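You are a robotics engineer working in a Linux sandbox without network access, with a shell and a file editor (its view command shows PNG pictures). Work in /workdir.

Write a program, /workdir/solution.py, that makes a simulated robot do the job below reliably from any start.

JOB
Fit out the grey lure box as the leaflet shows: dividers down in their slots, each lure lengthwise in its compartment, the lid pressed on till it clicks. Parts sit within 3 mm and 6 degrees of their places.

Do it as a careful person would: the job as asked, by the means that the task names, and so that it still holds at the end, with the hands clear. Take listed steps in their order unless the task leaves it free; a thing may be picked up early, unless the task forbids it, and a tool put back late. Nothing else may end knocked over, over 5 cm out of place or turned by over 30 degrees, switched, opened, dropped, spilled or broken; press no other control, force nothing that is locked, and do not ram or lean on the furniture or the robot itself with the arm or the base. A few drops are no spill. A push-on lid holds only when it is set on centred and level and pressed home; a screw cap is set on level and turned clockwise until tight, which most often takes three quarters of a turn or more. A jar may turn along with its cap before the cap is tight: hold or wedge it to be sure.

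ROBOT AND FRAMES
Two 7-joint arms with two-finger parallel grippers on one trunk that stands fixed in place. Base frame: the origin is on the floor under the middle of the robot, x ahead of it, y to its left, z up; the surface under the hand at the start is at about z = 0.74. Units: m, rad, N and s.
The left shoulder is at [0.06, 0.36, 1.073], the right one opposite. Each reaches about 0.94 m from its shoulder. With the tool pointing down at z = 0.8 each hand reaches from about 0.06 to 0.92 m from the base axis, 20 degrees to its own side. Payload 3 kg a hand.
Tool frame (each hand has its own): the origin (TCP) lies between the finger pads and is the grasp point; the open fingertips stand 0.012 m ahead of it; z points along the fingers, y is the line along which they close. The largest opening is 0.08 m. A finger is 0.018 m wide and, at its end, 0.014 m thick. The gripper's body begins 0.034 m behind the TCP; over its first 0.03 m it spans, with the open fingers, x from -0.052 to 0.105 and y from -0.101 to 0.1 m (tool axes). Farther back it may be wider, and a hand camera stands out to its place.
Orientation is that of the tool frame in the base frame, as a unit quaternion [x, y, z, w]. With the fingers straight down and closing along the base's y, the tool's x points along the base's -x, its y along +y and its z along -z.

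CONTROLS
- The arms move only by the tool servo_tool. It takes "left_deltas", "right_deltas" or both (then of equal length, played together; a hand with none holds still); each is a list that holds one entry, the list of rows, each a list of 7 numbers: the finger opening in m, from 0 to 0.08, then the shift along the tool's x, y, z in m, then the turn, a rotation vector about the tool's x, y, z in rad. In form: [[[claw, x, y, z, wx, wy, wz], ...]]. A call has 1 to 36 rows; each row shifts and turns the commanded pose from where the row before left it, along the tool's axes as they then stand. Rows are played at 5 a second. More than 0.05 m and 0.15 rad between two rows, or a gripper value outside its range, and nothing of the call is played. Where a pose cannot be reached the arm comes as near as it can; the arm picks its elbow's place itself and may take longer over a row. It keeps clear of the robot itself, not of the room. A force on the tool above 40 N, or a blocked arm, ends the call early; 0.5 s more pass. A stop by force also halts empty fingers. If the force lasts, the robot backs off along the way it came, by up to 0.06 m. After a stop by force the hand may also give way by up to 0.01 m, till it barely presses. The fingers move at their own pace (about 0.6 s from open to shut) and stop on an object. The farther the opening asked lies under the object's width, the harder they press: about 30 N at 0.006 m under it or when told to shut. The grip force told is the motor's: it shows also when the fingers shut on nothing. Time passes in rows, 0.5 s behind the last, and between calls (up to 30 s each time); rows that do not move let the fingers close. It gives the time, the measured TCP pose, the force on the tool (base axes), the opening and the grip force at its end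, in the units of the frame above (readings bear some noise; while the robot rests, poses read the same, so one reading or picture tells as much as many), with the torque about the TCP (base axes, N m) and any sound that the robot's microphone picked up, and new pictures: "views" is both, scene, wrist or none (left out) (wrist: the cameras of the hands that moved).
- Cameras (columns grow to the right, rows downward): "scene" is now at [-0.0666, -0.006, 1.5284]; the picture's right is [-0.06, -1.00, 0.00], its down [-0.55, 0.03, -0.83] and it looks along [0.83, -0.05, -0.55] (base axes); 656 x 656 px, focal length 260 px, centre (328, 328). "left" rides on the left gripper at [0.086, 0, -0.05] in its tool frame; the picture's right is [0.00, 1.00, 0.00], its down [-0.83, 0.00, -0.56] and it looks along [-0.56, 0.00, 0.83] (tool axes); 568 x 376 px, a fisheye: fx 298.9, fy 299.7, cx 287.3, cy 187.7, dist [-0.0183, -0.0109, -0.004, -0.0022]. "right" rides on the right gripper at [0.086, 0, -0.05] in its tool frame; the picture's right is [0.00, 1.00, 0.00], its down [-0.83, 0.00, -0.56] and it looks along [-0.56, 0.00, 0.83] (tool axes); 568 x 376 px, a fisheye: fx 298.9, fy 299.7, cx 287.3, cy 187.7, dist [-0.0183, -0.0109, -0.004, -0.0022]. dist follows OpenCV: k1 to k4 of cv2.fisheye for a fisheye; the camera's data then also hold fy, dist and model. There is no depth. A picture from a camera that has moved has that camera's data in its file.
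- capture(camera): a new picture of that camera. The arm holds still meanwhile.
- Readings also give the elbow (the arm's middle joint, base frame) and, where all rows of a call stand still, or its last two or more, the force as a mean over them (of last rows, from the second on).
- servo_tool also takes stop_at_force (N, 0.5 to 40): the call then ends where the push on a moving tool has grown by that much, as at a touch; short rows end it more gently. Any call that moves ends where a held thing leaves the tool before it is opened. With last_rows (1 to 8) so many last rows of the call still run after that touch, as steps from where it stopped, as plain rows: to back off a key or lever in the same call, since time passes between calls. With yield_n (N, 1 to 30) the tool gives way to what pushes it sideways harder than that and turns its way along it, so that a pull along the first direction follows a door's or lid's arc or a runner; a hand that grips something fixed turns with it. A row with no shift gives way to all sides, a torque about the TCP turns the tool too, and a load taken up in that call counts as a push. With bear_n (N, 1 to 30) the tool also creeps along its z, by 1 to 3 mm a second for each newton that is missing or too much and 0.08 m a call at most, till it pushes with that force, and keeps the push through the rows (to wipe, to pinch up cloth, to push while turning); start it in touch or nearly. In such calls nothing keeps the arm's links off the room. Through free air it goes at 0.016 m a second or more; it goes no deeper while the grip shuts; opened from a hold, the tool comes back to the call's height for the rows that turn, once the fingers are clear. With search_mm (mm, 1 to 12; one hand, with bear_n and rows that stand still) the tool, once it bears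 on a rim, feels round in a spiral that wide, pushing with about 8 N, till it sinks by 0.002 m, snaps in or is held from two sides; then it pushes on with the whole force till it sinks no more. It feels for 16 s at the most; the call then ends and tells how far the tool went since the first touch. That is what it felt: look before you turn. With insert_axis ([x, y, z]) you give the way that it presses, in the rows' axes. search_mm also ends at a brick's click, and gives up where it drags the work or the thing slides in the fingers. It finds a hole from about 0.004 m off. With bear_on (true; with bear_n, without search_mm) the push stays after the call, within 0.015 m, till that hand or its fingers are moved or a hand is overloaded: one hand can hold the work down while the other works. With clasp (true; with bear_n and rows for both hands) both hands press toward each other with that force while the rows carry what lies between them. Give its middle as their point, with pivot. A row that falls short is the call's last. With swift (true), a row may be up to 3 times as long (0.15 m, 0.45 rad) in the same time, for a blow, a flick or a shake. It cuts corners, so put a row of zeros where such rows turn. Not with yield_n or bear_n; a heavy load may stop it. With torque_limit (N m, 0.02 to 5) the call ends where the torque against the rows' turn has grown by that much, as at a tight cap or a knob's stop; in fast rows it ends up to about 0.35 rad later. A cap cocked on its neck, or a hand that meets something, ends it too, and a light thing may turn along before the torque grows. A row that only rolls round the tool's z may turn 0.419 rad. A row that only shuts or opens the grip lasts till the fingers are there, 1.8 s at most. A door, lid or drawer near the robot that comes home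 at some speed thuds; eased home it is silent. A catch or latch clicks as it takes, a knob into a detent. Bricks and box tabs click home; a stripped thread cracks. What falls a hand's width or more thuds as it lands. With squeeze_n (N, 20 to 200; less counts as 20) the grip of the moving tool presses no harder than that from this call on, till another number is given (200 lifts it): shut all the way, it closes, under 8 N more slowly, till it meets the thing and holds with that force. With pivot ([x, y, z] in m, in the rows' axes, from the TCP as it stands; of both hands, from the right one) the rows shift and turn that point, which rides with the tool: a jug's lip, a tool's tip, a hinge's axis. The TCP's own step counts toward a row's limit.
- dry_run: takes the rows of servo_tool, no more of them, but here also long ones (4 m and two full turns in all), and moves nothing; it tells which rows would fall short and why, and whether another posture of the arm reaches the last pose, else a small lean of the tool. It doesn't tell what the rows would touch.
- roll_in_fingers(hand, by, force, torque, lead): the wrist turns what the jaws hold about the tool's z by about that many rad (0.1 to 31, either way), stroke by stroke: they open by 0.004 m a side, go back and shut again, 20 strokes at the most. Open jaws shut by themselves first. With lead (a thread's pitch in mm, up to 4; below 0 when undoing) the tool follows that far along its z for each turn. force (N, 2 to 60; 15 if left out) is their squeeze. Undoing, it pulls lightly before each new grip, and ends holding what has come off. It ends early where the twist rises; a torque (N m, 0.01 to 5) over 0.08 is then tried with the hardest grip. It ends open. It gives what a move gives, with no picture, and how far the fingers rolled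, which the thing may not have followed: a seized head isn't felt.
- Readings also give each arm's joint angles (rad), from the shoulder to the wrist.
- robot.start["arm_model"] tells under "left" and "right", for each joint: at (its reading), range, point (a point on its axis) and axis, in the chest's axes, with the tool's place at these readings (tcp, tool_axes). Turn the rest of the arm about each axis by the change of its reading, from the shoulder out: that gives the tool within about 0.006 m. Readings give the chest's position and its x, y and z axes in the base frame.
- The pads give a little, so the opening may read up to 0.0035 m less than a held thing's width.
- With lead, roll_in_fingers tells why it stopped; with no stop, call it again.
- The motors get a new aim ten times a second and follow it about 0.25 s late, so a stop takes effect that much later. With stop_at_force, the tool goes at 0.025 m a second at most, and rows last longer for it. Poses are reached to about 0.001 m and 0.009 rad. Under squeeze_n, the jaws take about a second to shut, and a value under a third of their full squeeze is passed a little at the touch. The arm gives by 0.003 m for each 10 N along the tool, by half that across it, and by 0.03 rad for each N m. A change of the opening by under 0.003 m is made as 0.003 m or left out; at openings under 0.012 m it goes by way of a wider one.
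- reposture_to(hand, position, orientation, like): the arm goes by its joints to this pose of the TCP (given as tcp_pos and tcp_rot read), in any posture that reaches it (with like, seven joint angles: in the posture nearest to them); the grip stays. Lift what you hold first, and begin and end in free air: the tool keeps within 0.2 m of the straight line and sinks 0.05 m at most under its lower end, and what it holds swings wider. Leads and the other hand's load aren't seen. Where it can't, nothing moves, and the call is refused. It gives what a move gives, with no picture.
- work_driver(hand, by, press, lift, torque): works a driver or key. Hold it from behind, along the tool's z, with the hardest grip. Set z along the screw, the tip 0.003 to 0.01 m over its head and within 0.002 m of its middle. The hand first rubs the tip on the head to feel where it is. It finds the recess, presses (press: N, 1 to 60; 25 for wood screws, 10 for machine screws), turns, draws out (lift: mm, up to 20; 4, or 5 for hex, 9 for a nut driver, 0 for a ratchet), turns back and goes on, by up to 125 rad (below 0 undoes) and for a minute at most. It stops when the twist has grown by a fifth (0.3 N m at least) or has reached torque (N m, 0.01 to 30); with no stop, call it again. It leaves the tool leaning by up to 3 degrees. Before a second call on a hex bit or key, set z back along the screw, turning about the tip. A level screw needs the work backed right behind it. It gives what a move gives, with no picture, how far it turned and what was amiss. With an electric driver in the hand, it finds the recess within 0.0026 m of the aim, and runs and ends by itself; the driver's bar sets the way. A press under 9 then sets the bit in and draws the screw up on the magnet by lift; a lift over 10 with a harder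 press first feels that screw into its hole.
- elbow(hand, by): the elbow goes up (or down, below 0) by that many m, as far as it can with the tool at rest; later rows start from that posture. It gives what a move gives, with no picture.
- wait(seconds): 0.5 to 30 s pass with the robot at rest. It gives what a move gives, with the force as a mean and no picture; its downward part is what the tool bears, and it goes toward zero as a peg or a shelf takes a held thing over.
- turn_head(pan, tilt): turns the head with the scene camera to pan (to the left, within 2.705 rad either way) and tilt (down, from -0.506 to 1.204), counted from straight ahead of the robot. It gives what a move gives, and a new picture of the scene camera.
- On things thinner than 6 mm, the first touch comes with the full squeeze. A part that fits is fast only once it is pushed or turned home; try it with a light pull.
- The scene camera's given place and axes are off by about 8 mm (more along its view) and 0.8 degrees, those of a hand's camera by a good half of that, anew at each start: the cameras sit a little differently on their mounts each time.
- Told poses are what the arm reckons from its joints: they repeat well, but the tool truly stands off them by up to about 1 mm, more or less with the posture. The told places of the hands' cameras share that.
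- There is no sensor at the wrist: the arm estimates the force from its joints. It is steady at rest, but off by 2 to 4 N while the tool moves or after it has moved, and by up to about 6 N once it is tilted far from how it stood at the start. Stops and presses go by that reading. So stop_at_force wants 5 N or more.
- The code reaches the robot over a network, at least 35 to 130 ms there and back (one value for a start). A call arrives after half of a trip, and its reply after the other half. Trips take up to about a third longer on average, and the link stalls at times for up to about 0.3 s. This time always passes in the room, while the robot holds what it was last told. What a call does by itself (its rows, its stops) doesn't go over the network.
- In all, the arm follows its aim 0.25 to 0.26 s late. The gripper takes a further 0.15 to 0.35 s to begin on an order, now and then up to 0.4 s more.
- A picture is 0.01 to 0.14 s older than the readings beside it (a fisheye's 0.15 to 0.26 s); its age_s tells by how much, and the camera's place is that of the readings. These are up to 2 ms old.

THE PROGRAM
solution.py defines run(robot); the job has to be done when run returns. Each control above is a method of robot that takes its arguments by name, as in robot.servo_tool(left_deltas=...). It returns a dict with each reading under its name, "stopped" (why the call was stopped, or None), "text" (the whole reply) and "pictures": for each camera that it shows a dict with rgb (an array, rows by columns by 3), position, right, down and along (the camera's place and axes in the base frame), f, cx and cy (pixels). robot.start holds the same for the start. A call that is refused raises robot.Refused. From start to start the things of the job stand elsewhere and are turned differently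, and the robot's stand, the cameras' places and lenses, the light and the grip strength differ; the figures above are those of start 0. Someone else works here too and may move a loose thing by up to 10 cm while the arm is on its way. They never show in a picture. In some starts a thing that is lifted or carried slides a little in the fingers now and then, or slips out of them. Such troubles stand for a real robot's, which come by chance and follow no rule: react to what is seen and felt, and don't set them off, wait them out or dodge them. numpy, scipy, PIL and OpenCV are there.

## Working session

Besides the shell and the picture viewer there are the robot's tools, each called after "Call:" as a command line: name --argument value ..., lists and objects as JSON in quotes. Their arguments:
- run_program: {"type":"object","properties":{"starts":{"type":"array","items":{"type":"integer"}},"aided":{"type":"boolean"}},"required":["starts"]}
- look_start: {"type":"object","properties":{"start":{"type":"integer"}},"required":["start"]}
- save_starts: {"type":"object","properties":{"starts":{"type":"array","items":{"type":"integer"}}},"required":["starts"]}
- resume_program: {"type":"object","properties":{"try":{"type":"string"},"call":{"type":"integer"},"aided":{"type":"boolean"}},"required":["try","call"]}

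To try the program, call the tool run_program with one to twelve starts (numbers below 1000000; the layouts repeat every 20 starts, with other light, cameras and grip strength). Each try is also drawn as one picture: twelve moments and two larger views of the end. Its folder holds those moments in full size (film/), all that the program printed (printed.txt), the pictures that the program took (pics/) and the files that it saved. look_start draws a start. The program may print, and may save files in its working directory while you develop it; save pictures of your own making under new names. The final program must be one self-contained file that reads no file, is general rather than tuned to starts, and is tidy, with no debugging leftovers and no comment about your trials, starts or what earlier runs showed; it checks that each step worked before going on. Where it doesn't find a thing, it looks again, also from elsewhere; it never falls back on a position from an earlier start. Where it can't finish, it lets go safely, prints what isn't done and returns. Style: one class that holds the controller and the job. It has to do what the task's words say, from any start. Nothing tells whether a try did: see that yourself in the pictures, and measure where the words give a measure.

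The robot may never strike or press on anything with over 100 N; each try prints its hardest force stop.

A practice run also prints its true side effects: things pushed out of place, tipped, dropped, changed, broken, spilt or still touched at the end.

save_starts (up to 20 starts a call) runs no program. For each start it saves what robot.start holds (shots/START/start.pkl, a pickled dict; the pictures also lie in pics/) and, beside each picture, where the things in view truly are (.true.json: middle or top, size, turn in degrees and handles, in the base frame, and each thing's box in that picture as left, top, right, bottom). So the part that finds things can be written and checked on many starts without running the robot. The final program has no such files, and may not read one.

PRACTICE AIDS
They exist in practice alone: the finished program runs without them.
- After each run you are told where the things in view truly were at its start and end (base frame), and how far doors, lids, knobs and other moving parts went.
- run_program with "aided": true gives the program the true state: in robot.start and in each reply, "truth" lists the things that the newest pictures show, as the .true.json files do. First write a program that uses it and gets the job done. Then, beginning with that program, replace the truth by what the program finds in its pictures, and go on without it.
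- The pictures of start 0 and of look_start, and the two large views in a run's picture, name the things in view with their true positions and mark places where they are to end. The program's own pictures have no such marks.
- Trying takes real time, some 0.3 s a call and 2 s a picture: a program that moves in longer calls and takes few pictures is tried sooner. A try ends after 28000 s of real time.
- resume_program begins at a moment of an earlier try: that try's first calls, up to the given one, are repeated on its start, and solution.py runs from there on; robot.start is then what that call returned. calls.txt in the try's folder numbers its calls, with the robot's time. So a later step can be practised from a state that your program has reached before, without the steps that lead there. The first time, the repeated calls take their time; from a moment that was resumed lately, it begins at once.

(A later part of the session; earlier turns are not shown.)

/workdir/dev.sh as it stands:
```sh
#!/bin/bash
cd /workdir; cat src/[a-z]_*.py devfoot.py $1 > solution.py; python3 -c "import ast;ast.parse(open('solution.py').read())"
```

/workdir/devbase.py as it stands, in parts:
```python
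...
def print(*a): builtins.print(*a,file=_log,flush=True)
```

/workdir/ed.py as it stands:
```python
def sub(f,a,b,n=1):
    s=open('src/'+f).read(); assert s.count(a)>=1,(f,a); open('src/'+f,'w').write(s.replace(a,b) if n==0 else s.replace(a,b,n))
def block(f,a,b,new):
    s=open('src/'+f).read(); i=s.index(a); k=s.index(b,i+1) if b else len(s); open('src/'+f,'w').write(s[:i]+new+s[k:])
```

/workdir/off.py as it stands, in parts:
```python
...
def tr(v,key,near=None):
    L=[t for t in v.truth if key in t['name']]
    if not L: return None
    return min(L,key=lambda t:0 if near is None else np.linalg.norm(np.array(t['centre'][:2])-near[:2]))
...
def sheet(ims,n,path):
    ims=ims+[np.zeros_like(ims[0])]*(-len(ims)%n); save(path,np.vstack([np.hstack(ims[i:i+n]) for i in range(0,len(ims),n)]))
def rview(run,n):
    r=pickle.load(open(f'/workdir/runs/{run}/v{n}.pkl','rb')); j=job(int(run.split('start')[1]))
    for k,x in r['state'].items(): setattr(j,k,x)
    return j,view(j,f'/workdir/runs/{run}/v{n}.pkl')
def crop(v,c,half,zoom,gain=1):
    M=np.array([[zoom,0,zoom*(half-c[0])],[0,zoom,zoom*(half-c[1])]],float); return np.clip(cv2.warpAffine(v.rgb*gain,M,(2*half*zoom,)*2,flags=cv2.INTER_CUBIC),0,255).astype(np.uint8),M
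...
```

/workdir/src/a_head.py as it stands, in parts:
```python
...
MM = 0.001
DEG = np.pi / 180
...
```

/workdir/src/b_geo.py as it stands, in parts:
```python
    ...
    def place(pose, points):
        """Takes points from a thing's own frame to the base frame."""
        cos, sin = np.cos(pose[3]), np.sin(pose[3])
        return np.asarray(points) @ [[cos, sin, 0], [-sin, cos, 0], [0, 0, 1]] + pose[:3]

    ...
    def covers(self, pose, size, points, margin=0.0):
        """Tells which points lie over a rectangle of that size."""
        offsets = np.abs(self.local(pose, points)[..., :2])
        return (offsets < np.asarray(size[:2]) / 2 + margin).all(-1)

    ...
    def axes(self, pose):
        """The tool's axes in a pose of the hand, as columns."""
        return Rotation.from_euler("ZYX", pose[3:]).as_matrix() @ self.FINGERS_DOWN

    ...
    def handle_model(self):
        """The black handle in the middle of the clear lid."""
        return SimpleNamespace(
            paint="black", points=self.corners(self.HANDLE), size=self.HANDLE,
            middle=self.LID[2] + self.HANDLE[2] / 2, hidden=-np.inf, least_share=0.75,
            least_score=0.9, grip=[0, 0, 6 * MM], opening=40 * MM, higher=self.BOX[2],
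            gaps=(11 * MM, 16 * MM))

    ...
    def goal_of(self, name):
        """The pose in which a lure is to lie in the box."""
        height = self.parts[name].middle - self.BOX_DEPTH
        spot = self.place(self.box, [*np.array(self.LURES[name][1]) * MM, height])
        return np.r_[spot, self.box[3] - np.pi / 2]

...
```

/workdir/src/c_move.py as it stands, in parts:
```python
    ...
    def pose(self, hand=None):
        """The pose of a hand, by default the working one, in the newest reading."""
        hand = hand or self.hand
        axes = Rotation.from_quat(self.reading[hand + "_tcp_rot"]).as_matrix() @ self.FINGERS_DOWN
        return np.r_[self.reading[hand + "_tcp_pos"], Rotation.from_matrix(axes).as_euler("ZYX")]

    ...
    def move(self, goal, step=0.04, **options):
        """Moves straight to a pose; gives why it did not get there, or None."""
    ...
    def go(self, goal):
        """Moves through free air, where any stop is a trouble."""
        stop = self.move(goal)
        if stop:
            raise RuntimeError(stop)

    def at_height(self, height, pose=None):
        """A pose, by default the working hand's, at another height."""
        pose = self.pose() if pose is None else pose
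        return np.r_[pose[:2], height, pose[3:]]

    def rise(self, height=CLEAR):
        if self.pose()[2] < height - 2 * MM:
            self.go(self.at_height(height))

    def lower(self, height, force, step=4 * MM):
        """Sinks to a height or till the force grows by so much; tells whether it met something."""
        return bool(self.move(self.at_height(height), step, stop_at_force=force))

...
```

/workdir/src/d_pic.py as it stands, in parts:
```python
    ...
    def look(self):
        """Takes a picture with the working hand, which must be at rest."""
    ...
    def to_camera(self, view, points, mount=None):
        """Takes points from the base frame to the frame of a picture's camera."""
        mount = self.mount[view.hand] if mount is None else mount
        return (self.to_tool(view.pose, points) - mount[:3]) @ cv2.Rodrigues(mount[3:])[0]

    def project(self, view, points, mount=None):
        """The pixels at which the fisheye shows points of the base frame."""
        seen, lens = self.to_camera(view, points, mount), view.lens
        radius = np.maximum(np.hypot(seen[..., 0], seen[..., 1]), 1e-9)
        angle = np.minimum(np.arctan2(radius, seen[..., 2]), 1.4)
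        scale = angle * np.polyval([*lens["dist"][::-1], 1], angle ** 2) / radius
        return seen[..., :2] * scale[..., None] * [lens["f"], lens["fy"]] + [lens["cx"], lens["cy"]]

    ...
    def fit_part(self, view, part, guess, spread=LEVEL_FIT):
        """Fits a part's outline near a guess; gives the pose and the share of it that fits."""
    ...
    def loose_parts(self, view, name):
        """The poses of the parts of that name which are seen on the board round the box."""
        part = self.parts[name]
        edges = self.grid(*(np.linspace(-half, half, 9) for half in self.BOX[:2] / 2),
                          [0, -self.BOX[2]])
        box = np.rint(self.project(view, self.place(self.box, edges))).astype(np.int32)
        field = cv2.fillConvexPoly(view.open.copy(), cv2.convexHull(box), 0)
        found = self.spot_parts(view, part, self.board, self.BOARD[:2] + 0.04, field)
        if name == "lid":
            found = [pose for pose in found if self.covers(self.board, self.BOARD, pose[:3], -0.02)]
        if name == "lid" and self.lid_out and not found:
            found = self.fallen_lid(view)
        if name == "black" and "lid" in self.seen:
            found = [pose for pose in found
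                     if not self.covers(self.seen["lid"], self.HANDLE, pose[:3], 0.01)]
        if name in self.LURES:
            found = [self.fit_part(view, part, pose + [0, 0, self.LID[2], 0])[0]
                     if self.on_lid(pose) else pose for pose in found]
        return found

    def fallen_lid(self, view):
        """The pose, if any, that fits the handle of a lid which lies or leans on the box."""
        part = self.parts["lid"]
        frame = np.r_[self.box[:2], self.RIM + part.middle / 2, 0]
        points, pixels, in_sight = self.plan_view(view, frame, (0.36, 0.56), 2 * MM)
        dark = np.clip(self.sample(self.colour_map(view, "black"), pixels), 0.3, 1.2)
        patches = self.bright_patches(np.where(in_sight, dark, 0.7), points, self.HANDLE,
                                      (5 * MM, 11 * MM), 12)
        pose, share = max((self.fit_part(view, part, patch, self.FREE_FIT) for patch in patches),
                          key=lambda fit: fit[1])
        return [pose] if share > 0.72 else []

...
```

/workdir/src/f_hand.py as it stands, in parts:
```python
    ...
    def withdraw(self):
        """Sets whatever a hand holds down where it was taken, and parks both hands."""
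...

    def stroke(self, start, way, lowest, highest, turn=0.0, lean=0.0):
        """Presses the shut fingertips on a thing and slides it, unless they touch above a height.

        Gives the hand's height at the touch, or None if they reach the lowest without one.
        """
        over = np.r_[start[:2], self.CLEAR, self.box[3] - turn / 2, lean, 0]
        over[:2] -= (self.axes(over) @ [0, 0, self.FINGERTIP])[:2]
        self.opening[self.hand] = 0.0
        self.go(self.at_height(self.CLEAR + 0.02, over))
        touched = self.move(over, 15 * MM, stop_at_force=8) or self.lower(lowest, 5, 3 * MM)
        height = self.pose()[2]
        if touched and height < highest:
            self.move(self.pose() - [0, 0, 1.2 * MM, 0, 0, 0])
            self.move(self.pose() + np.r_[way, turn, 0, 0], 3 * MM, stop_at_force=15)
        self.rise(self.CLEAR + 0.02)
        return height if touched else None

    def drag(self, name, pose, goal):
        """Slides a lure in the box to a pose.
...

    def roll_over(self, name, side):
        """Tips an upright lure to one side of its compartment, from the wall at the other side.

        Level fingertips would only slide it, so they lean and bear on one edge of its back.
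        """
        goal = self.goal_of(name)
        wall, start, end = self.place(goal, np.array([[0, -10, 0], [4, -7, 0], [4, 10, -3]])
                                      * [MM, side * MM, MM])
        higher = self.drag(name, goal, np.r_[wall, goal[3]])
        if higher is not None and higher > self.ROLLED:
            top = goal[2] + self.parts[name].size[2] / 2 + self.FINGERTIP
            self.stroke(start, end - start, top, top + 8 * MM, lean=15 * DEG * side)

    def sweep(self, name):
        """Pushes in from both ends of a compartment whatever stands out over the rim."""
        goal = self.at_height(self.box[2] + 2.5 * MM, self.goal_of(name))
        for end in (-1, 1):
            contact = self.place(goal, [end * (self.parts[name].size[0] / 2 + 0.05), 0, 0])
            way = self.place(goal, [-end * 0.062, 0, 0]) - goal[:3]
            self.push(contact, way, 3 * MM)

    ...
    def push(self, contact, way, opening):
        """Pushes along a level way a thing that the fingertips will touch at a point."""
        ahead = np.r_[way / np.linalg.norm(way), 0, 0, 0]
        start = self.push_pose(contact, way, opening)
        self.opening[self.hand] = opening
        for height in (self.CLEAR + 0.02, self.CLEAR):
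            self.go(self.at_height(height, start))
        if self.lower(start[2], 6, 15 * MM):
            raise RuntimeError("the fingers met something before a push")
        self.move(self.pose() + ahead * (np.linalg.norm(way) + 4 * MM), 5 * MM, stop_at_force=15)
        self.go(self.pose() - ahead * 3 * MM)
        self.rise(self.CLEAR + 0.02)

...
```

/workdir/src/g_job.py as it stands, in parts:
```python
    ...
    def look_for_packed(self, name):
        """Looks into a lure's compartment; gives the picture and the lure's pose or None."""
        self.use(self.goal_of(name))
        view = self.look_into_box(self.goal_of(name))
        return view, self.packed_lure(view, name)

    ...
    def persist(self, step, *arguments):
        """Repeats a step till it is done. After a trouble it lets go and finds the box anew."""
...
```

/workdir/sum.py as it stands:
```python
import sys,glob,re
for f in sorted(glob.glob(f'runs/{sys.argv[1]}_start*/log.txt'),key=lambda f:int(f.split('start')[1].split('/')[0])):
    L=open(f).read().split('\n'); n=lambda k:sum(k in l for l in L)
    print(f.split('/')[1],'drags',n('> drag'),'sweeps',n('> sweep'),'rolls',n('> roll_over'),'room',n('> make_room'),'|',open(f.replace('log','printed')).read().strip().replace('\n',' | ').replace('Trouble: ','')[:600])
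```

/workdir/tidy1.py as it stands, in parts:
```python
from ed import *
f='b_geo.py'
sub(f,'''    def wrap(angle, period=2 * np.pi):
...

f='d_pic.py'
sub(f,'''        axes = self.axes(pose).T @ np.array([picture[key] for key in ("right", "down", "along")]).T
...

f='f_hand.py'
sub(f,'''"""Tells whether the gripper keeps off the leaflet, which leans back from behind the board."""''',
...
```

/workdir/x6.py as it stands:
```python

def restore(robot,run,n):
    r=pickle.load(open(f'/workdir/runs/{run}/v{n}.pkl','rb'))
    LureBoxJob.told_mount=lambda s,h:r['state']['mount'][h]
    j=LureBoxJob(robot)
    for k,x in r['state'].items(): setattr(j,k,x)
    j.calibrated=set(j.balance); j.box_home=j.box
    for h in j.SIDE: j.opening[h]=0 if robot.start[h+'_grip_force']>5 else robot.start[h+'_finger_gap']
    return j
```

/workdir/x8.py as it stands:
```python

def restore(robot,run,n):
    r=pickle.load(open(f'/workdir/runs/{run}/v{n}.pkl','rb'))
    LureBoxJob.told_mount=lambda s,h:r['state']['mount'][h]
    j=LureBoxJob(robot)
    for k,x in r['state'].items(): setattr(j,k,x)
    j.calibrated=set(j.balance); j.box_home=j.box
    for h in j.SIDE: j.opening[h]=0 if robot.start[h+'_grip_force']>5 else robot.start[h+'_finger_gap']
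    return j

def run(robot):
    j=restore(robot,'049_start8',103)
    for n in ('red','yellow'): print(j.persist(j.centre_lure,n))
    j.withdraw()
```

```bash
cd /workdir && python3 - <<'E'
from ed import *
sub('b_geo.py','''hidden=-np.inf, least_share=0.75,
            least_score=0.9,''','''hidden=-np.inf, least_share=0.55,
            least_score=1.15,''')
sub('d_pic.py','''            found = [pose for pose in found if self.covers(self.board, self.BOARD, pose[:3], -0.02)]
''','''            found = [self.propped_up(view, part, pose) for pose in found
                     if self.covers(self.board, self.BOARD, pose[:3], -0.02)]
''')
sub('d_pic.py','''    def fallen_lid(self, view):
''','''    def propped_up(self, view, part, pose):
        """A part's pose, raised if the part looks clearly too large for lying flat."""
        free = self.fit_part(view, part, pose, self.FREE_FIT)[0]
        return free if free[2] > pose[2] + 8 * MM else pose

    def fallen_lid(self, view):
''')
E
n=$(grep -n '> pack_lure (yellow' runs/054_start111/log.txt | head -1 | cut -d: -f1); sed -n "$n,\$p" runs/054_start111/log.txt | grep -e yellow -e 'lower (0.78[89]' -e 'drag  =' -e '\* play' | grep -v -e '> centre' -e '> drag' -e '> roll' -e 'belly' | sed -e 's/TRUE est-true \[[^]]*\]//; s/ \+/ /g; s/packed_lure (v\([0-9]*\), yellow) = \[[^]]*\]/P\1/; s/F \[.*//' | cut -c1-120 | head -48
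```

```text
> pack_lure (yellow) t 307.0 left q [ 0.3 0.6 -0. ] max q1 0.69
 - find (yellow) = [150.4 170.2 763. -87.1] 
 > make_room (yellow, [150.4 170.2 763. -87.1]) t 309.2 left q [ 0.2 0.9 -0.1] max q1 0.69
> pack_lure (yellow) t 319.0 left q [ 0.2 0.8 -0.1] max q1 0.69
 - find (yellow) = [121.9 168.1 763. -86.1] 
 - pick_up (yellow, [121.9 168.1 763. -86.1]) = [121. 168.5 763.7 -87. ] gap 0.0235
 - seat_in_hand (v66, yellow, [5.2 0.5 3.9 0. ]) = [ 6.4 -1.2 3.9 0. ] rel.box [120. 168.] yaw -168.0 tilt 90 z [0.754, 
 - seat_in_hand (v67, yellow, [ 6.4 -1.2 3.9 0. ], [-0. -0. -0. 0. 0. 0. 0.]) = [ 5.1 -1.2 4. 0. ] rel.box [-45. 0.] yaw
 - P68 err [-2.8 5.4 0. 6.4] rel.box [-49. 6.] yaw 5.0 tilt 90 z [0.758, 0.782]
 < drag = -0.0006069 
 < drag = -0.001112 
 < drag = -0.0002811 
 < drag = -0.0005769 
 < drag = -0.0006869 
 < drag = -0.0007651 
 < drag = -0.0003769 
 - P82 err [-2.9 5.6 -0. 6.3] rel.box [-49. 6.] yaw 5.0 tilt 90 z [0.758, 0.782]
 < drag = 0.005233 
 < drag = 0.005133 
 - lower (0.7893, 5, 0.003) = True at [-48.1 -4. 794.1 -0.1 15.1 -0.3] 
 - P83 err [-5.6 0.1 -0. 0.1] rel.box [-51. 0.] yaw -1.0 tilt 90 z [0.758, 0.782]
 < drag = 0.004974 
 < drag = 0.004974 
 - lower (0.7894, 5, 0.003) = True at [-48.5 -4.8 794. 0.6 14.8 -0. ] 
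 - P84 err [-5.2 -0.6 -0. -0.7] rel.box [-50. -1.] yaw -1.0 tilt 90 z [0.758, 0.782]
 < drag = 0.005181 
 < drag = 0.005081 
 - lower (0.7894, 5, 0.003) = True at [-47.5 -5.1 794.1 1. 15.2 0.4] 
 - P85 err [-2.9 -0.4 -0. -1.7] rel.box [-49. -1.] yaw -1.0 tilt 90 z [0.758, 0.782]
 < drag = 0.00464 
 < drag = 0.00464 
 - lower (0.7897, 5, 0.003) = True at [-47.3 -5.4 793.4 1.5 14.8 0.2] 
 - P86 err [ -8. -5.5 0. 186.9] rel.box [-52. -1.] yaw 1.0 tilt 90 z [0.758, 0.782]
 < drag = 0.004908 
 < drag = 0.005208 
 - lower (0.7893, 5, 0.003) = True at [-48.3 -6.6 794.9 2. 14.6 -0.1] 
 - P87 err [-3.5 6.1 0. -5.9] rel.box [-49. 5.] yaw -6.0 tilt 90 z [0.758, 0.782]
 < drag = 0.004828 
 < drag = 0.004828 
 - lower (0.7897, 5, 0.003) = True at [-47.4 -5.1 793.7 1.7 14.8 0.3] 
 - P88 err [-4.2 -0.6 0. 0.4] rel.box [-50. -2.] yaw 1.0 tilt 90 z [0.758, 0.782]
 < drag = 0.004897 
 < drag = 0.004997 
 - lower (0.7895, 5, 0.003) = True at [-46.4 -5.4 793.3 1.6 15. -0.3] 
 - P89 err [-6. 0.5 0. -0.9] rel.box [-52. -2.] yaw 1.0 tilt 90 z [0.758, 0.782]
 < drag = 0.004585 
 < drag = 0.004885 
 - lower (0.7897, 5, 0.003) = True at [-47.9 -7.1 793.4 2.4 14.9 0.1] 
```

```bash
cd /workdir && grep -n capture runs/054_start111/calls.txt | sed -n '82p' | cut -c1-150; k=$(grep -n capture runs/054_start111/calls.txt | sed -n '82p' | cut -d: -f1); sed -n "$((k+1)),$((k+16))p" runs/054_start111/calls.txt | cut -c1-130
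cat > x7.py <<'E'

def state(j,name):
    v=j.look(); t=[t for t in v.truth if name in t['name']]; b=[t for t in v.truth if 'grey' in t['name']]
    if not t: return '-'
    t=t[0]; return 'x %.0f h %.0f turned %.0f'%((t['centre'][0]-j.goal_of(name)[0])*1000,(t['foot_top_z'][1]-t['foot_top_z'][0])*1000,t['yaw'])
def run(robot):
    j=restore(robot,RUN,N); name=NAME; goal=j.goal_of(name)
    for lean,a,b,sink,bear in VARS:
        wall,start,end=j.place(goal,np.array([[0,-12,0],[4,a,0],[4,b,-sink]])*MM)
        hi=j.drag(name,goal,np.r_[wall,goal[3]]); print('V',lean,a,b,sink,bear,'higher',hi,state(j,name))
        if hi<j.ROLLED: break
        over=np.r_[start[:2],j.CLEAR,j.box[3],lean*DEG,0]; over[:2]-=(j.axes(over)@[0,0,j.FINGERTIP])[:2]
        j.go(j.at_height(j.CLEAR+0.02,over)); j.move(over); j.lower(0.785,5,3*MM); j.move(j.pose()-[0,0,1.2*MM,0,0,0]); p=j.pose()
        for k in range(1,5):
            s=j.move(p+np.r_[(end-start)*k/4,0,0,0],2*MM,stop_at_force=15)
            print('  ',(j.pose()[[0,2]]-[goal[0],0])*1000,j.reading['left_force'],state(j,name),s and 'STOP')
        j.rise(j.CLEAR+0.02); print('  ->',state(j,name)); j.look_for_packed(name); goal=j.goal_of(name)
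RUN,N,NAME='054_start111',82,'yellow'
VARS=[(15,-7,10,3,0),(15,-9,9,7,0),(15,-9,9,10,0),(22,-9,8,10,0),(0,-9,10,7,0)]
E
cat x6.py x7.py > x8.py; ./dev.sh x8.py
```

```text
317:317 429.5 s capture
318 430.8 s servo_tool
319 432.4 s servo_tool
320 435.0 s servo_tool
321 436.0 s servo_tool
322 437.4 s servo_tool
323 438.6 s servo_tool
324 439.6 s servo_tool
325 441.2 s servo_tool
326 443.8 s servo_tool
327 444.8 s servo_tool
328 446.4 s servo_tool
329 447.6 s servo_tool
330 448.8 s servo_tool
331 450.4 s servo_tool
332 452.8 s servo_tool
333 453.8 s servo_tool
```

Call:
resume_program --try "runs/054_start111" --call 317 --aided true

```text
start 111: the program crashed; ended at 526 s after 92 calls; force stops 0; side effects: none; picture: runs/055_start111/film.png
truly, at the start (base frame, m): orange divider middle [0.558, -0.065, 0.771], turned -90.0 degrees; orange divider middle [0.558, -0.107, 0.771], turned -90.0 degrees; orange divider middle [0.558, -0.149, 0.771], turned -90.0 degrees; orange divider middle [0.558, -0.191, 0.771], turned -90.0 degrees; green minnow lure middle [0.68, -0.095, 0.762], turned -71.0 degrees; blue minnow lure middle [0.755, 0.16, 0.762], turned -71.0 degrees; pink popper lure middle [0.625, -0.095, 0.763], turned -87.0 degrees; purple pencil lure middle [0.755, 0.03, 0.762], turned -70.0 degrees; red crankbait lure middle [0.625, -0.205, 0.763], turned -78.0 degrees; yellow crankbait lure middle [0.775, 0.27, 0.763], turned -78.0 degrees; black crankbait lure middle [0.735, -0.095, 0.763], turned -78.0 degrees; clear lid middle [0.555, 0.401, 0.765], turned -86.0 degrees; grey lure box middle [0.625, 0.1, 0.771], turned -90.0 degrees; lure packing board middle [0.67, 0.1, 0.753], turned -90.0 degrees
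truly, at the end (base frame, m): orange divider middle [0.656, 0.098, 0.772], turned -89.0 degrees; orange divider middle [0.612, 0.098, 0.772], turned -89.0 degrees; orange divider middle [0.567, 0.133, 0.772], turned -89.0 degrees; orange divider middle [0.569, 0.062, 0.772], turned -89.0 degrees; green minnow lure middle [0.658, 0.151, 0.766], turned -68.0 degrees; blue minnow lure middle [0.661, 0.047, 0.766], turned -67.0 degrees; pink popper lure middle [0.612, 0.149, 0.767], turned -88.0 degrees; purple pencil lure middle [0.614, 0.044, 0.766], turned -66.0 degrees; red crankbait lure middle [0.564, 0.168, 0.767], turned -76.0 degrees; yellow crankbait lure middle [0.56, 0.104, 0.77], turned 2.0 degrees; black crankbait lure middle [0.568, 0.026, 0.767], turned -74.0 degrees; clear lid middle [0.555, 0.401, 0.765], turned -86.0 degrees; grey lure box middle [0.612, 0.098, 0.771], turned -89.0 degrees; lure packing board middle [0.67, 0.1, 0.753], turned -90.0 degrees; lure box leaflet middle [0.946, 0.047, 0.873], turned -91.0 degrees
V 15 -7 10 3 0 higher 0.0053356775792375855 x -17 h 24 turned 4
   [ -0.5 792.4] [-5.2, 0.1, 6.3] x -16 h 27 turned 6 None
   [  4.1 792.4] [-8.3, -0.4, 8.7] x -11 h 26 turned 6 None
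   [  8.5 792. ] [-0.6, -0.7, -1.3] x -8 h 24 turned 6 STOP
   [ 13.2 791.9] [-6.6, -1.2, 4.1] x -4 h 24 turned 6 None
  -> x -4 h 24 turned 6
V 15 -9 9 7 0 higher 0.00482522914796879 x -19 h 24 turned 7
   [ -1.1 792.7] [-0.5, -1.4, 5.2] x -16 h 28 turned 7 None
   [ -0.7 792.4] [-0.5, -1.0, 0.1] x -17 h 24 turned 6 STOP
   [  5.6 792.1] [0.4, -0.3, -0.2] x -11 h 24 turned 6 STOP
   [  7.4 792.1] [0.0, -0.8, 2.9] x -10 h 27 turned 6 STOP
  -> x -10 h 24 turned 6
V 15 -9 9 10 0 higher 0.0048789951614393035 x -17 h 24 turned 5
   [  0.1 792.4] [1.1, -0.6, 5.8] x -15 h 28 turned 5 None
   [  0.2 792.2] [-0.5, -0.6, 0.7] x -16 h 24 turned 5 STOP
   [  3.1 792.3] [-0.1, -0.7, 2.9] x -12 h 25 turned 5 STOP
   [  3.8 792.1] [0.2, -1.2, 4.3] x -12 h 26 turned 5 STOP
  -> x -12 h 24 turned 5
V 22 -9 8 10 0 higher 0.005023194621123439 x -17 h 24 turned 4
   [  0.4 791.7] [-1.6, -1.2, 7.4] x -15 h 27 turned 3 None
   [  0.1 791.2] [0.1, -1.9, 4.0] x -16 h 25 turned 3 STOP
   [  0.3 791.2] [-1.2, -2.6, 4.4] x -16 h 25 turned 3 STOP
   [  0.7 791.2] [-0.4, -0.3, 3.7] x -15 h 24 turned 3 STOP
  -> x -15 h 24 turned 2
Traceback (most recent call last):
  File "solution.py", line 1630, in run
    j.rise(j.CLEAR+0.02); print('  ->',state(j,name)); j.look_for_packed(name); goal=j.goal_of(name)
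                                                       ~~~~~~~~~~~~~~~~~^^^^^^
  File "solution.py", line 1384, in look_for_packed
    view = self.look_into_box(self.goal_of(name))
  File "solution.py", line 799, in look_into_box
    self.see_box(view)
    ~~~~~~~~~~~~^^^^^^
  File "solution.py", line 1570, in g
    try: r=f(j,*a,**k)
           ~^^^^^^^^^^
  File "solution.py", line 806, in see_box
    raise RuntimeError("the box is not where it was last seen")
RuntimeError: the box is not where it was last seen
```

```bash
cd /workdir && cat > t45.py <<'E'
from off import *
ims=[]
for n in (1,2,3,4,5,6,7,9):
    j,v=rview('055_start111',n); t=tr(v,'yellow'); c=j.project(v,np.array([t['centre']]))[0]
    h=int(np.clip(11/np.linalg.norm(j.to_camera(v,np.array(t['centre']))),40,130))
    im=crop(v,c,h,3,1.5)[0]; ims.append(cv2.resize(im,(340,340)))
sheet(ims,4,'v/o.png')
E
python3 t45.py
```

```text
(no output)
```

View /workdir/v/o.png

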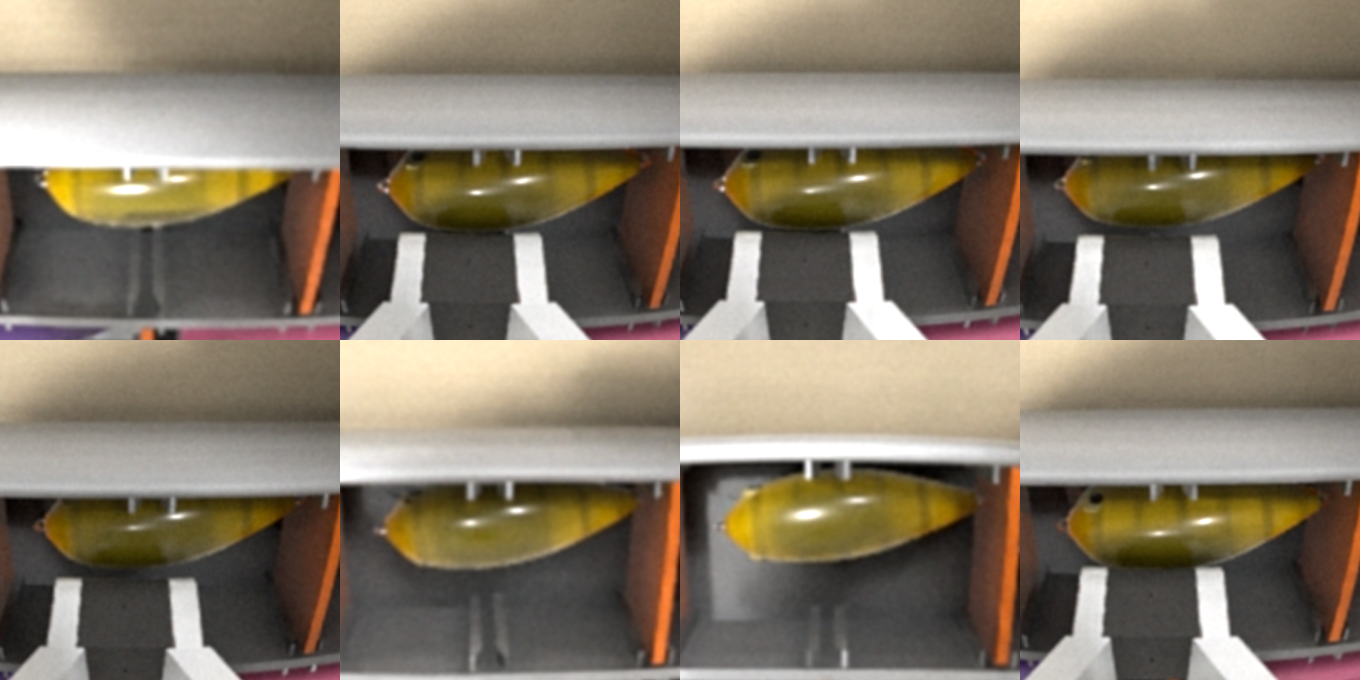

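```bash
cd /workdir && cat > x7.py <<'E'

def state(j,name):
    v=j.look(); t=[t for t in v.truth if name in t['name']]
    if not t: return '-'
    t=t[0]; return 'x %.0f h %.0f turned %.0f'%((t['centre'][0]-j.goal_of(name)[0])*1000,(t['foot_top_z'][1]-t['foot_top_z'][0])*1000,t['yaw'])
def run(robot):
    j=restore(robot,RUN,N); name=NAME; v,lure=j.look_for_packed(name); goal=j.goal_of(name)
    j.drag(name,lure if lure is not None else goal,goal)
    for lean,a,b,sink,op in VARS:
        goal=j.goal_of(name); b0=j.box.copy()
        hi=j.drag(name,goal,np.r_[j.place(goal,[0,-0.01,0]),goal[3]]); j.look_for_packed(name); goal=j.goal_of(name)
        print('V',lean,a,b,sink,op,'higher %.4f'%hi,state(j,name),'box moved',(j.box-b0)[:2]*1000)
        if hi<j.ROLLED: break
        start,end=j.place(goal,np.array([[0,a,0],[0,b,-sink]])*MM); j.opening[j.hand]=op*MM
        over=np.r_[start[:2],j.CLEAR,j.box[3],lean*DEG,0]; over[:2]-=(j.axes(over)@[0,0,j.FINGERTIP])[:2]
        j.go(j.at_height(j.CLEAR+0.02,over)); j.move(over); j.lower(0.785,5,3*MM); j.move(j.pose()-[0,0,1.2*MM,0,0,0]); p=j.pose()
        for k in range(1,5):
            s=j.move(p+np.r_[(end-start)*k/4,0,0,0],2*MM,stop_at_force=15)
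            print('  ',(j.pose()[[0,2]]-[goal[0],0])*1000,j.reading['left_force'],state(j,name),s and 'STOP')
        j.rise(j.CLEAR+0.02); print('  ->',state(j,name)); j.look_for_packed(name)
RUN,N,NAME='054_start111',82,'yellow'
VARS=[(15,-10.5,10,5,10),(15,-10.5,10,8,10),(20,-11,9,6,10)]
E
cat x6.py x7.py > x8.py; ./dev.sh x8.py
```

```text
(no output)
```

Call:
resume_program --try "runs/054_start111" --call 317 --aided true

```text
start 111: the program crashed; ended at 450 s after 16 calls; force stops 0; side effects: none; picture: runs/056_start111/film.png
truly, at the start (base frame, m): orange divider middle [0.558, -0.065, 0.771], turned -90.0 degrees; orange divider middle [0.558, -0.107, 0.771], turned -90.0 degrees; orange divider middle [0.558, -0.149, 0.771], turned -90.0 degrees; orange divider middle [0.558, -0.191, 0.771], turned -90.0 degrees; green minnow lure middle [0.68, -0.095, 0.762], turned -71.0 degrees; blue minnow lure middle [0.755, 0.16, 0.762], turned -71.0 degrees; pink popper lure middle [0.625, -0.095, 0.763], turned -87.0 degrees; purple pencil lure middle [0.755, 0.03, 0.762], turned -70.0 degrees; red crankbait lure middle [0.625, -0.205, 0.763], turned -78.0 degrees; yellow crankbait lure middle [0.775, 0.27, 0.763], turned -78.0 degrees; black crankbait lure middle [0.735, -0.095, 0.763], turned -78.0 degrees; clear lid middle [0.555, 0.401, 0.765], turned -86.0 degrees; grey lure box middle [0.625, 0.1, 0.771], turned -90.0 degrees; lure packing board middle [0.67, 0.1, 0.753], turned -90.0 degrees
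truly, at the end (base frame, m): orange divider middle [0.66, 0.1, 0.772], turned -90.0 degrees; orange divider middle [0.615, 0.101, 0.772], turned -90.0 degrees; orange divider middle [0.572, 0.136, 0.772], turned -90.0 degrees; orange divider middle [0.571, 0.065, 0.772], turned -90.0 degrees; green minnow lure middle [0.661, 0.153, 0.766], turned -69.0 degrees; blue minnow lure middle [0.661, 0.048, 0.766], turned -69.0 degrees; pink popper lure middle [0.617, 0.152, 0.767], turned -88.0 degrees; purple pencil lure middle [0.616, 0.047, 0.766], turned -68.0 degrees; red crankbait lure middle [0.571, 0.171, 0.767], turned -76.0 degrees; yellow crankbait lure middle [0.568, 0.101, 0.77], turned -2.0 degrees; black crankbait lure middle [0.571, 0.029, 0.767], turned -76.0 degrees; clear lid middle [0.555, 0.401, 0.765], turned -86.0 degrees; grey lure box middle [0.616, 0.1, 0.771], turned -90.0 degrees; lure packing board middle [0.67, 0.1, 0.753], turned -90.0 degrees; lure box leaflet middle [0.946, 0.047, 0.873], turned -91.0 degrees
Traceback (most recent call last):
  File "solution.py", line 1624, in run
    hi=j.drag(name,goal,np.r_[j.place(goal,[0,-0.01,0]),goal[3]]); j.look_for_packed(name); goal=j.goal_of(name)
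                                                                   ~~~~~~~~~~~~~~~~~^^^^^^
  File "solution.py", line 1384, in look_for_packed
    view = self.look_into_box(self.goal_of(name))
  File "solution.py", line 799, in look_into_box
    self.see_box(view)
    ~~~~~~~~~~~~^^^^^^
  File "solution.py", line 1570, in g
    try: r=f(j,*a,**k)
           ~^^^^^^^^^^
  File "solution.py", line 806, in see_box
    raise RuntimeError("the box is not where it was last seen")
RuntimeError: the box is not where it was last seen
```

```bash
cd /workdir && python3 - <<'E'
s=open('x7.py').read()
s=s.replace("hi=j.drag(name,goal,np.r_[j.place(goal,[0,-0.01,0]),goal[3]]);","a0,a1=j.place(goal,np.array([[0,2,0],[0,-8,0]])*MM); hi=j.stroke(a0,a1-a0,0.782,0.797)-0.7885;")
open('x7.py','w').write(s)
E
cat x6.py x7.py > x8.py; ./dev.sh x8.py
```

```text
(no output)
```

Call:
resume_program --try "runs/054_start111" --call 317 --aided true

```text
start 111: the program ran to its end; ended at 475 s after 42 calls; force stops 0; side effects: none; picture: runs/057_start111/film.png
truly, at the start (base frame, m): orange divider middle [0.558, -0.065, 0.771], turned -90.0 degrees; orange divider middle [0.558, -0.107, 0.771], turned -90.0 degrees; orange divider middle [0.558, -0.149, 0.771], turned -90.0 degrees; orange divider middle [0.558, -0.191, 0.771], turned -90.0 degrees; green minnow lure middle [0.68, -0.095, 0.762], turned -71.0 degrees; blue minnow lure middle [0.755, 0.16, 0.762], turned -71.0 degrees; pink popper lure middle [0.625, -0.095, 0.763], turned -87.0 degrees; purple pencil lure middle [0.755, 0.03, 0.762], turned -70.0 degrees; red crankbait lure middle [0.625, -0.205, 0.763], turned -78.0 degrees; yellow crankbait lure middle [0.775, 0.27, 0.763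], turned -78.0 degrees; black crankbait lure middle [0.735, -0.095, 0.763], turned -78.0 degrees; clear lid middle [0.555, 0.401, 0.765], turned -86.0 degrees; grey lure box middle [0.625, 0.1, 0.771], turned -90.0 degrees; lure packing board middle [0.67, 0.1, 0.753], turned -90.0 degrees
truly, at the end (base frame, m): orange divider middle [0.665, 0.102, 0.772], turned -91.0 degrees; orange divider middle [0.62, 0.103, 0.772], turned -91.0 degrees; orange divider middle [0.576, 0.139, 0.772], turned -91.0 degrees; orange divider middle [0.575, 0.068, 0.772], turned -91.0 degrees; green minnow lure middle [0.666, 0.154, 0.766], turned -69.0 degrees; blue minnow lure middle [0.666, 0.05, 0.766], turned -69.0 degrees; pink popper lure middle [0.622, 0.154, 0.767], turned -89.0 degrees; purple pencil lure middle [0.621, 0.049, 0.766], turned -68.0 degrees; red crankbait lure middle [0.576, 0.174, 0.767], turned -77.0 degrees; yellow crankbait lure middle [0.572, 0.105, 0.767], turned -177.0 degrees; black crankbait lure middle [0.574, 0.032, 0.767], turned -76.0 degrees; clear lid middle [0.555, 0.401, 0.765], turned -86.0 degrees; grey lure box middle [0.62, 0.103, 0.771], turned -91.0 degrees; lure packing board middle [0.67, 0.1, 0.753], turned -90.0 degrees; lure box leaflet middle [0.946, 0.047, 0.873], turned -91.0 degrees
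V 15 -10.5 10 5 10 higher 0.0060 x -7 h 24 turned -3 box moved [-1.  0.]
   [ -1.3 795.3] [-0.7, -1.1, 4.3] x -4 h 28 turned -3 None
   [  3.2 795.4] [-1.4, -1.6, 9.9] x -2 h 30 turned -3 None
   [ 10.4 794.1] [3.2, -0.6, 10.5] x 2 h 31 turned -4 None
   [ 13.  791.7] [-2.4, -1.9, 14.7] x 3 h 28 turned -3 None
  -> x 4 h 18 turned -169
V 15 -10.5 10 8 10 higher -0.0001 x -4 h 18 turned -177 box moved [-2.4  0.7]
```

```bash
cd /workdir && python3 - <<'E'
from ed import *
f='f_hand.py'
sub(f,'''    def stroke(self, start, way, lowest, highest, turn=0.0, lean=0.0):
        """Presses the shut fingertips on a thing''','''    def stroke(self, start, way, lowest, highest, turn=0.0, lean=0.0, opening=0.0):
        """Presses the fingertips on a thing''')
sub(f,'''        self.opening[self.hand] = 0.0
        self.go(self.at_height(self.CLEAR + 0.02, over))''','''        self.opening[self.hand] = opening
        self.go(self.at_height(self.CLEAR + 0.02, over))''')
block(f,'    def roll_over(self','    def sweep(self','''    def roll_over(self, name, side):
        """Slides an upright lure from its place to one wall, and tips it towards the other.

        Level fingertips would only slide it, so they lean and bear on one edge of its back. For a
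        longer stroke they straddle the guides of an empty slot.
        """
        goal, y = self.goal_of(name), self.LURES[name][1][1]
        along = min((y - slot for _, slot in self.SLOTS if abs(y - slot) < 20), key=abs, default=0)
        spots = np.array([[0, 2, 0], [0, -8, 0], [along, -10.5, 0], [along, 10, -5]])
        middle, wall, start, end = self.place(goal, spots * [MM, side * MM, MM])
        top = goal[2] + self.parts[name].size[2] / 2 + self.FINGERTIP
        self.stroke(middle, wall - middle, top, top + 8 * MM)
        self.stroke(start, end - start, top, top + 10 * MM, lean=15 * DEG * side, opening=10 * MM)

''')
E
cat > x7.py <<'E'

def run(robot):
    j=restore(robot,*(('054_start111',82) if robot.start['time_s']<500 else ('049_start8',103)))
    j.TRIES=8
    for n in (('yellow',) if robot.start['time_s']<500 else ('red','yellow')): print(j.persist(j.centre_lure,n))
    print(j.persist(j.close_lid))
    j.withdraw()
E
cat x6.py x7.py > x8.py; ./dev.sh x8.py
```

```text
(no output)
```

Call:
resume_program --try "runs/054_start111" --call 317 --aided true

```text
start 111: the program ran to its end; ended at 533 s after 73 calls; force stops 0; side effects: none; picture: runs/058_start111/film.png
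truly, at the start (base frame, m): orange divider middle [0.558, -0.065, 0.771], turned -90.0 degrees; orange divider middle [0.558, -0.107, 0.771], turned -90.0 degrees; orange divider middle [0.558, -0.149, 0.771], turned -90.0 degrees; orange divider middle [0.558, -0.191, 0.771], turned -90.0 degrees; green minnow lure middle [0.68, -0.095, 0.762], turned -71.0 degrees; blue minnow lure middle [0.755, 0.16, 0.762], turned -71.0 degrees; pink popper lure middle [0.625, -0.095, 0.763], turned -87.0 degrees; purple pencil lure middle [0.755, 0.03, 0.762], turned -70.0 degrees; red crankbait lure middle [0.625, -0.205, 0.763], turned -78.0 degrees; yellow crankbait lure middle [0.775, 0.27, 0.763], turned -78.0 degrees; black crankbait lure middle [0.735, -0.095, 0.763], turned -78.0 degrees; clear lid middle [0.555, 0.401, 0.765], turned -86.0 degrees; grey lure box middle [0.625, 0.1, 0.771], turned -90.0 degrees; lure packing board middle [0.67, 0.1, 0.753], turned -90.0 degrees
truly, at the end (base frame, m): orange divider middle [0.668, 0.1, 0.772], turned -90.0 degrees; orange divider middle [0.624, 0.101, 0.772], turned -90.0 degrees; orange divider middle [0.58, 0.136, 0.772], turned -90.0 degrees; orange divider middle [0.58, 0.066, 0.772], turned -90.0 degrees; green minnow lure middle [0.669, 0.153, 0.766], turned -75.0 degrees; blue minnow lure middle [0.669, 0.048, 0.766], turned -75.0 degrees; pink popper lure middle [0.625, 0.153, 0.767], turned -89.0 degrees; purple pencil lure middle [0.624, 0.047, 0.766], turned -75.0 degrees; red crankbait lure middle [0.58, 0.171, 0.767], turned -81.0 degrees; yellow crankbait lure middle [0.579, 0.101, 0.767], turned -80.0 degrees; black crankbait lure middle [0.579, 0.03, 0.767], turned -81.0 degrees; clear lid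 middle [0.624, 0.101, 0.794], turned -90.0 degrees
True
True
```

Call:
resume_program --try "runs/049_start8" --call 439 --aided true

```text
start 8: the program ran to its end; ended at 753 s after 95 calls; force stops 0; side effects: none; picture: runs/059_start8/film.png
truly, at the start (base frame, m): orange divider middle [0.508, -0.065, 0.771], turned -90.0 degrees; orange divider middle [0.508, -0.107, 0.771], turned -90.0 degrees; orange divider middle [0.508, -0.149, 0.771], turned -90.0 degrees; orange divider middle [0.508, -0.191, 0.771], turned -90.0 degrees; green minnow lure middle [0.63, -0.095, 0.762], turned -77.0 degrees; blue minnow lure middle [0.705, 0.16, 0.762], turned -77.0 degrees; pink popper lure middle [0.575, -0.095, 0.763], turned -88.0 degrees; purple pencil lure middle [0.705, 0.03, 0.762], turned -77.0 degrees; red crankbait lure middle [0.575, -0.205, 0.763], turned -82.0 degrees; yellow crankbait lure middle [0.725, 0.27, 0.763], turned -82.0 degrees; black crankbait lure middle [0.685, -0.095, 0.763], turned -82.0 degrees; clear lid middle [0.588, 0.378, 0.767], turned -99.0 degrees; grey lure box middle [0.575, 0.1, 0.771], turned -90.0 degrees; lure packing board middle [0.62, 0.1, 0.753], turned -90.0 degrees; lure box leaflet middle [0.887, 0.193, 0.873], turned -91.0 degrees
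truly, at the end (base frame, m): orange divider middle [0.619, 0.1, 0.772], turned -90.0 degrees; orange divider middle [0.575, 0.1, 0.772], turned -90.0 degrees; orange divider middle [0.531, 0.136, 0.772], turned -90.0 degrees; orange divider middle [0.531, 0.066, 0.772], turned -90.0 degrees; green minnow lure middle [0.62, 0.153, 0.766], turned -74.0 degrees; blue minnow lure middle [0.62, 0.047, 0.766], turned -74.0 degrees; pink popper lure middle [0.576, 0.153, 0.767], turned -89.0 degrees; purple pencil lure middle [0.576, 0.048, 0.766], turned -74.0 degrees; red crankbait lure middle [0.531, 0.171, 0.767], turned -81.0 degrees; yellow crankbait lure middle [0.531, 0.101, 0.767], turned -80.0 degrees; black crankbait lure middle [0.531, 0.031, 0.767], turned -81.0 degrees; clear lid middle [0.576, 0.101, 0.794], turned -90.0 degrees
True
True
Trouble: the lid left the fingers
True
```

```bash
cd /workdir && python3 sum.py 058; python3 sum.py 059; grep -A9 'roll_over' runs/059_start8/log.txt | cut -c1-170 | head -8;  grep -A30 '> close_lid' runs/058_start111/log.txt | sed 's/TRUE est-true \[[^]]*\]//' | cut -c1-150 | head -12; python3 t41.py new | grep -A3 -e clear -e black -e none | grep -v -e free -e '^--'
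```

```text
058_start111 drags 3 sweeps 0 rolls 2 room 0 | True | True
059_start8 drags 4 sweeps 0 rolls 2 room 0 | True | True | the lid left the fingers | True
 > roll_over (red, 1) t 629.4 left q [0.2 0.3 0.1] max q1 0.29
  - lower (0.7879, 5, 0.003) = True at [-42.2  71.1 794.3   0.2   0.    0. ] F [0.9, 2.0, 1.7] 
  - lower (0.7879, 5, 0.003) = True at [-51.5  70.4 795.4  -0.4  15.1  -0. ] F [1.1, 1.1, 1.1] 
< centre_lure  = False 
> centre_lure (red) t 648.0 left q [0.2 0.4 0.2] max q1 0.29
 - see_box (v2) = None [574.2  99.3 788.2] yaw -0.05 TRUE est-true [ 0.2 -0.7  0.2] rel.b
 - packed_lure (v2, red) = [-38.4  72.9 767.2 -93.5] err [ 6.1  2.1 -0.  -3.4] TRUE est-true [-1.2  0.2  0.2] rel.box [-37.  72.] yaw -170.0 tilt 90 z [0.758, 0.776]
 > drag (red, [-38.4  72.9 767.2 -93.5], [-44.4  70.7 767.2 -90.1]) t 648.9 left q [0.2 0.4 0.1] max q1 0.29
> close_lid () t 497.9 left q [0.3 0.6 0.1] max q1 0.45
 - find (lid) = [-69.6 299.3 772.3 -84.2] 
   - lower (0.7703, 6, 0.0015) = True at [-69.1 300.2 776.4 -85.5  -0.2   0.1] F [0.3, -1.0, 2.2] 
  - touch_down ([-69.7 300.5 778.3 -85.8   0.    0. ], 0.001) = None at [-69.4 300.7 777.  -85.5  -0.2  -0. ]
 - pick_up (lid, [-69.6 299.3 772.3 -84.2]) = [-69.7 300.5 771.  -85.8] gap 0.0138
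 - seat_in_hand (v8, black, [-0.2 -0.4  6.4  0. ]) = [-0.6 -0.1  6.4  0. ]  rel.box [-70. 300.] yaw -86.0 tilt 4 z [0.745, 0.786]
 - see_box (v9) = None [624.1 101.2 789.5] yaw -0.30  rel.box 
 - seat_in_hand (v9, black, [-0.6 -0.1  6.4  0. ]) = [-0.7 -0.1  6.4  0. ]  rel.box [-1. 43.] yaw -91.0 tilt 3 z [0.818, 0.856]
 - lower (0.7992, 6, 0.003) = True at [ -0.3   1.2 809.  -90.6   0.    0.2] F [0.4, -0.1, -1.2] 
  * play stopped in row 9 (left hand): the force on the tool changed by as much as was asked; the commanded pose now lies on the row's line, as far al
 - lower (0.789, 25, 0.002) = True at [ -0.2   0.8 806.2 -90.4   0.4   0.2] F [-0.9, 0.0, 2.3] ['heard: snap']
< close_lid  = True 
black 67
    share [0.25 0.26 0.28 0.31 0.43 0.63 0.78]
    contrast [0.31 0.31 0.32 0.35 0.4  0.57 0.74]
clear 119
    share [0.54 0.65 0.81 0.93 0.98 0.99 0.99]
    contrast [0.4  0.49 0.62 0.7  0.79 0.8  0.8 ]
none 28
    share [0.26 0.28 0.3  0.48 0.6  0.86 0.89]
    contrast [0.31 0.31 0.32 0.37 0.47 0.54 0.57]
```

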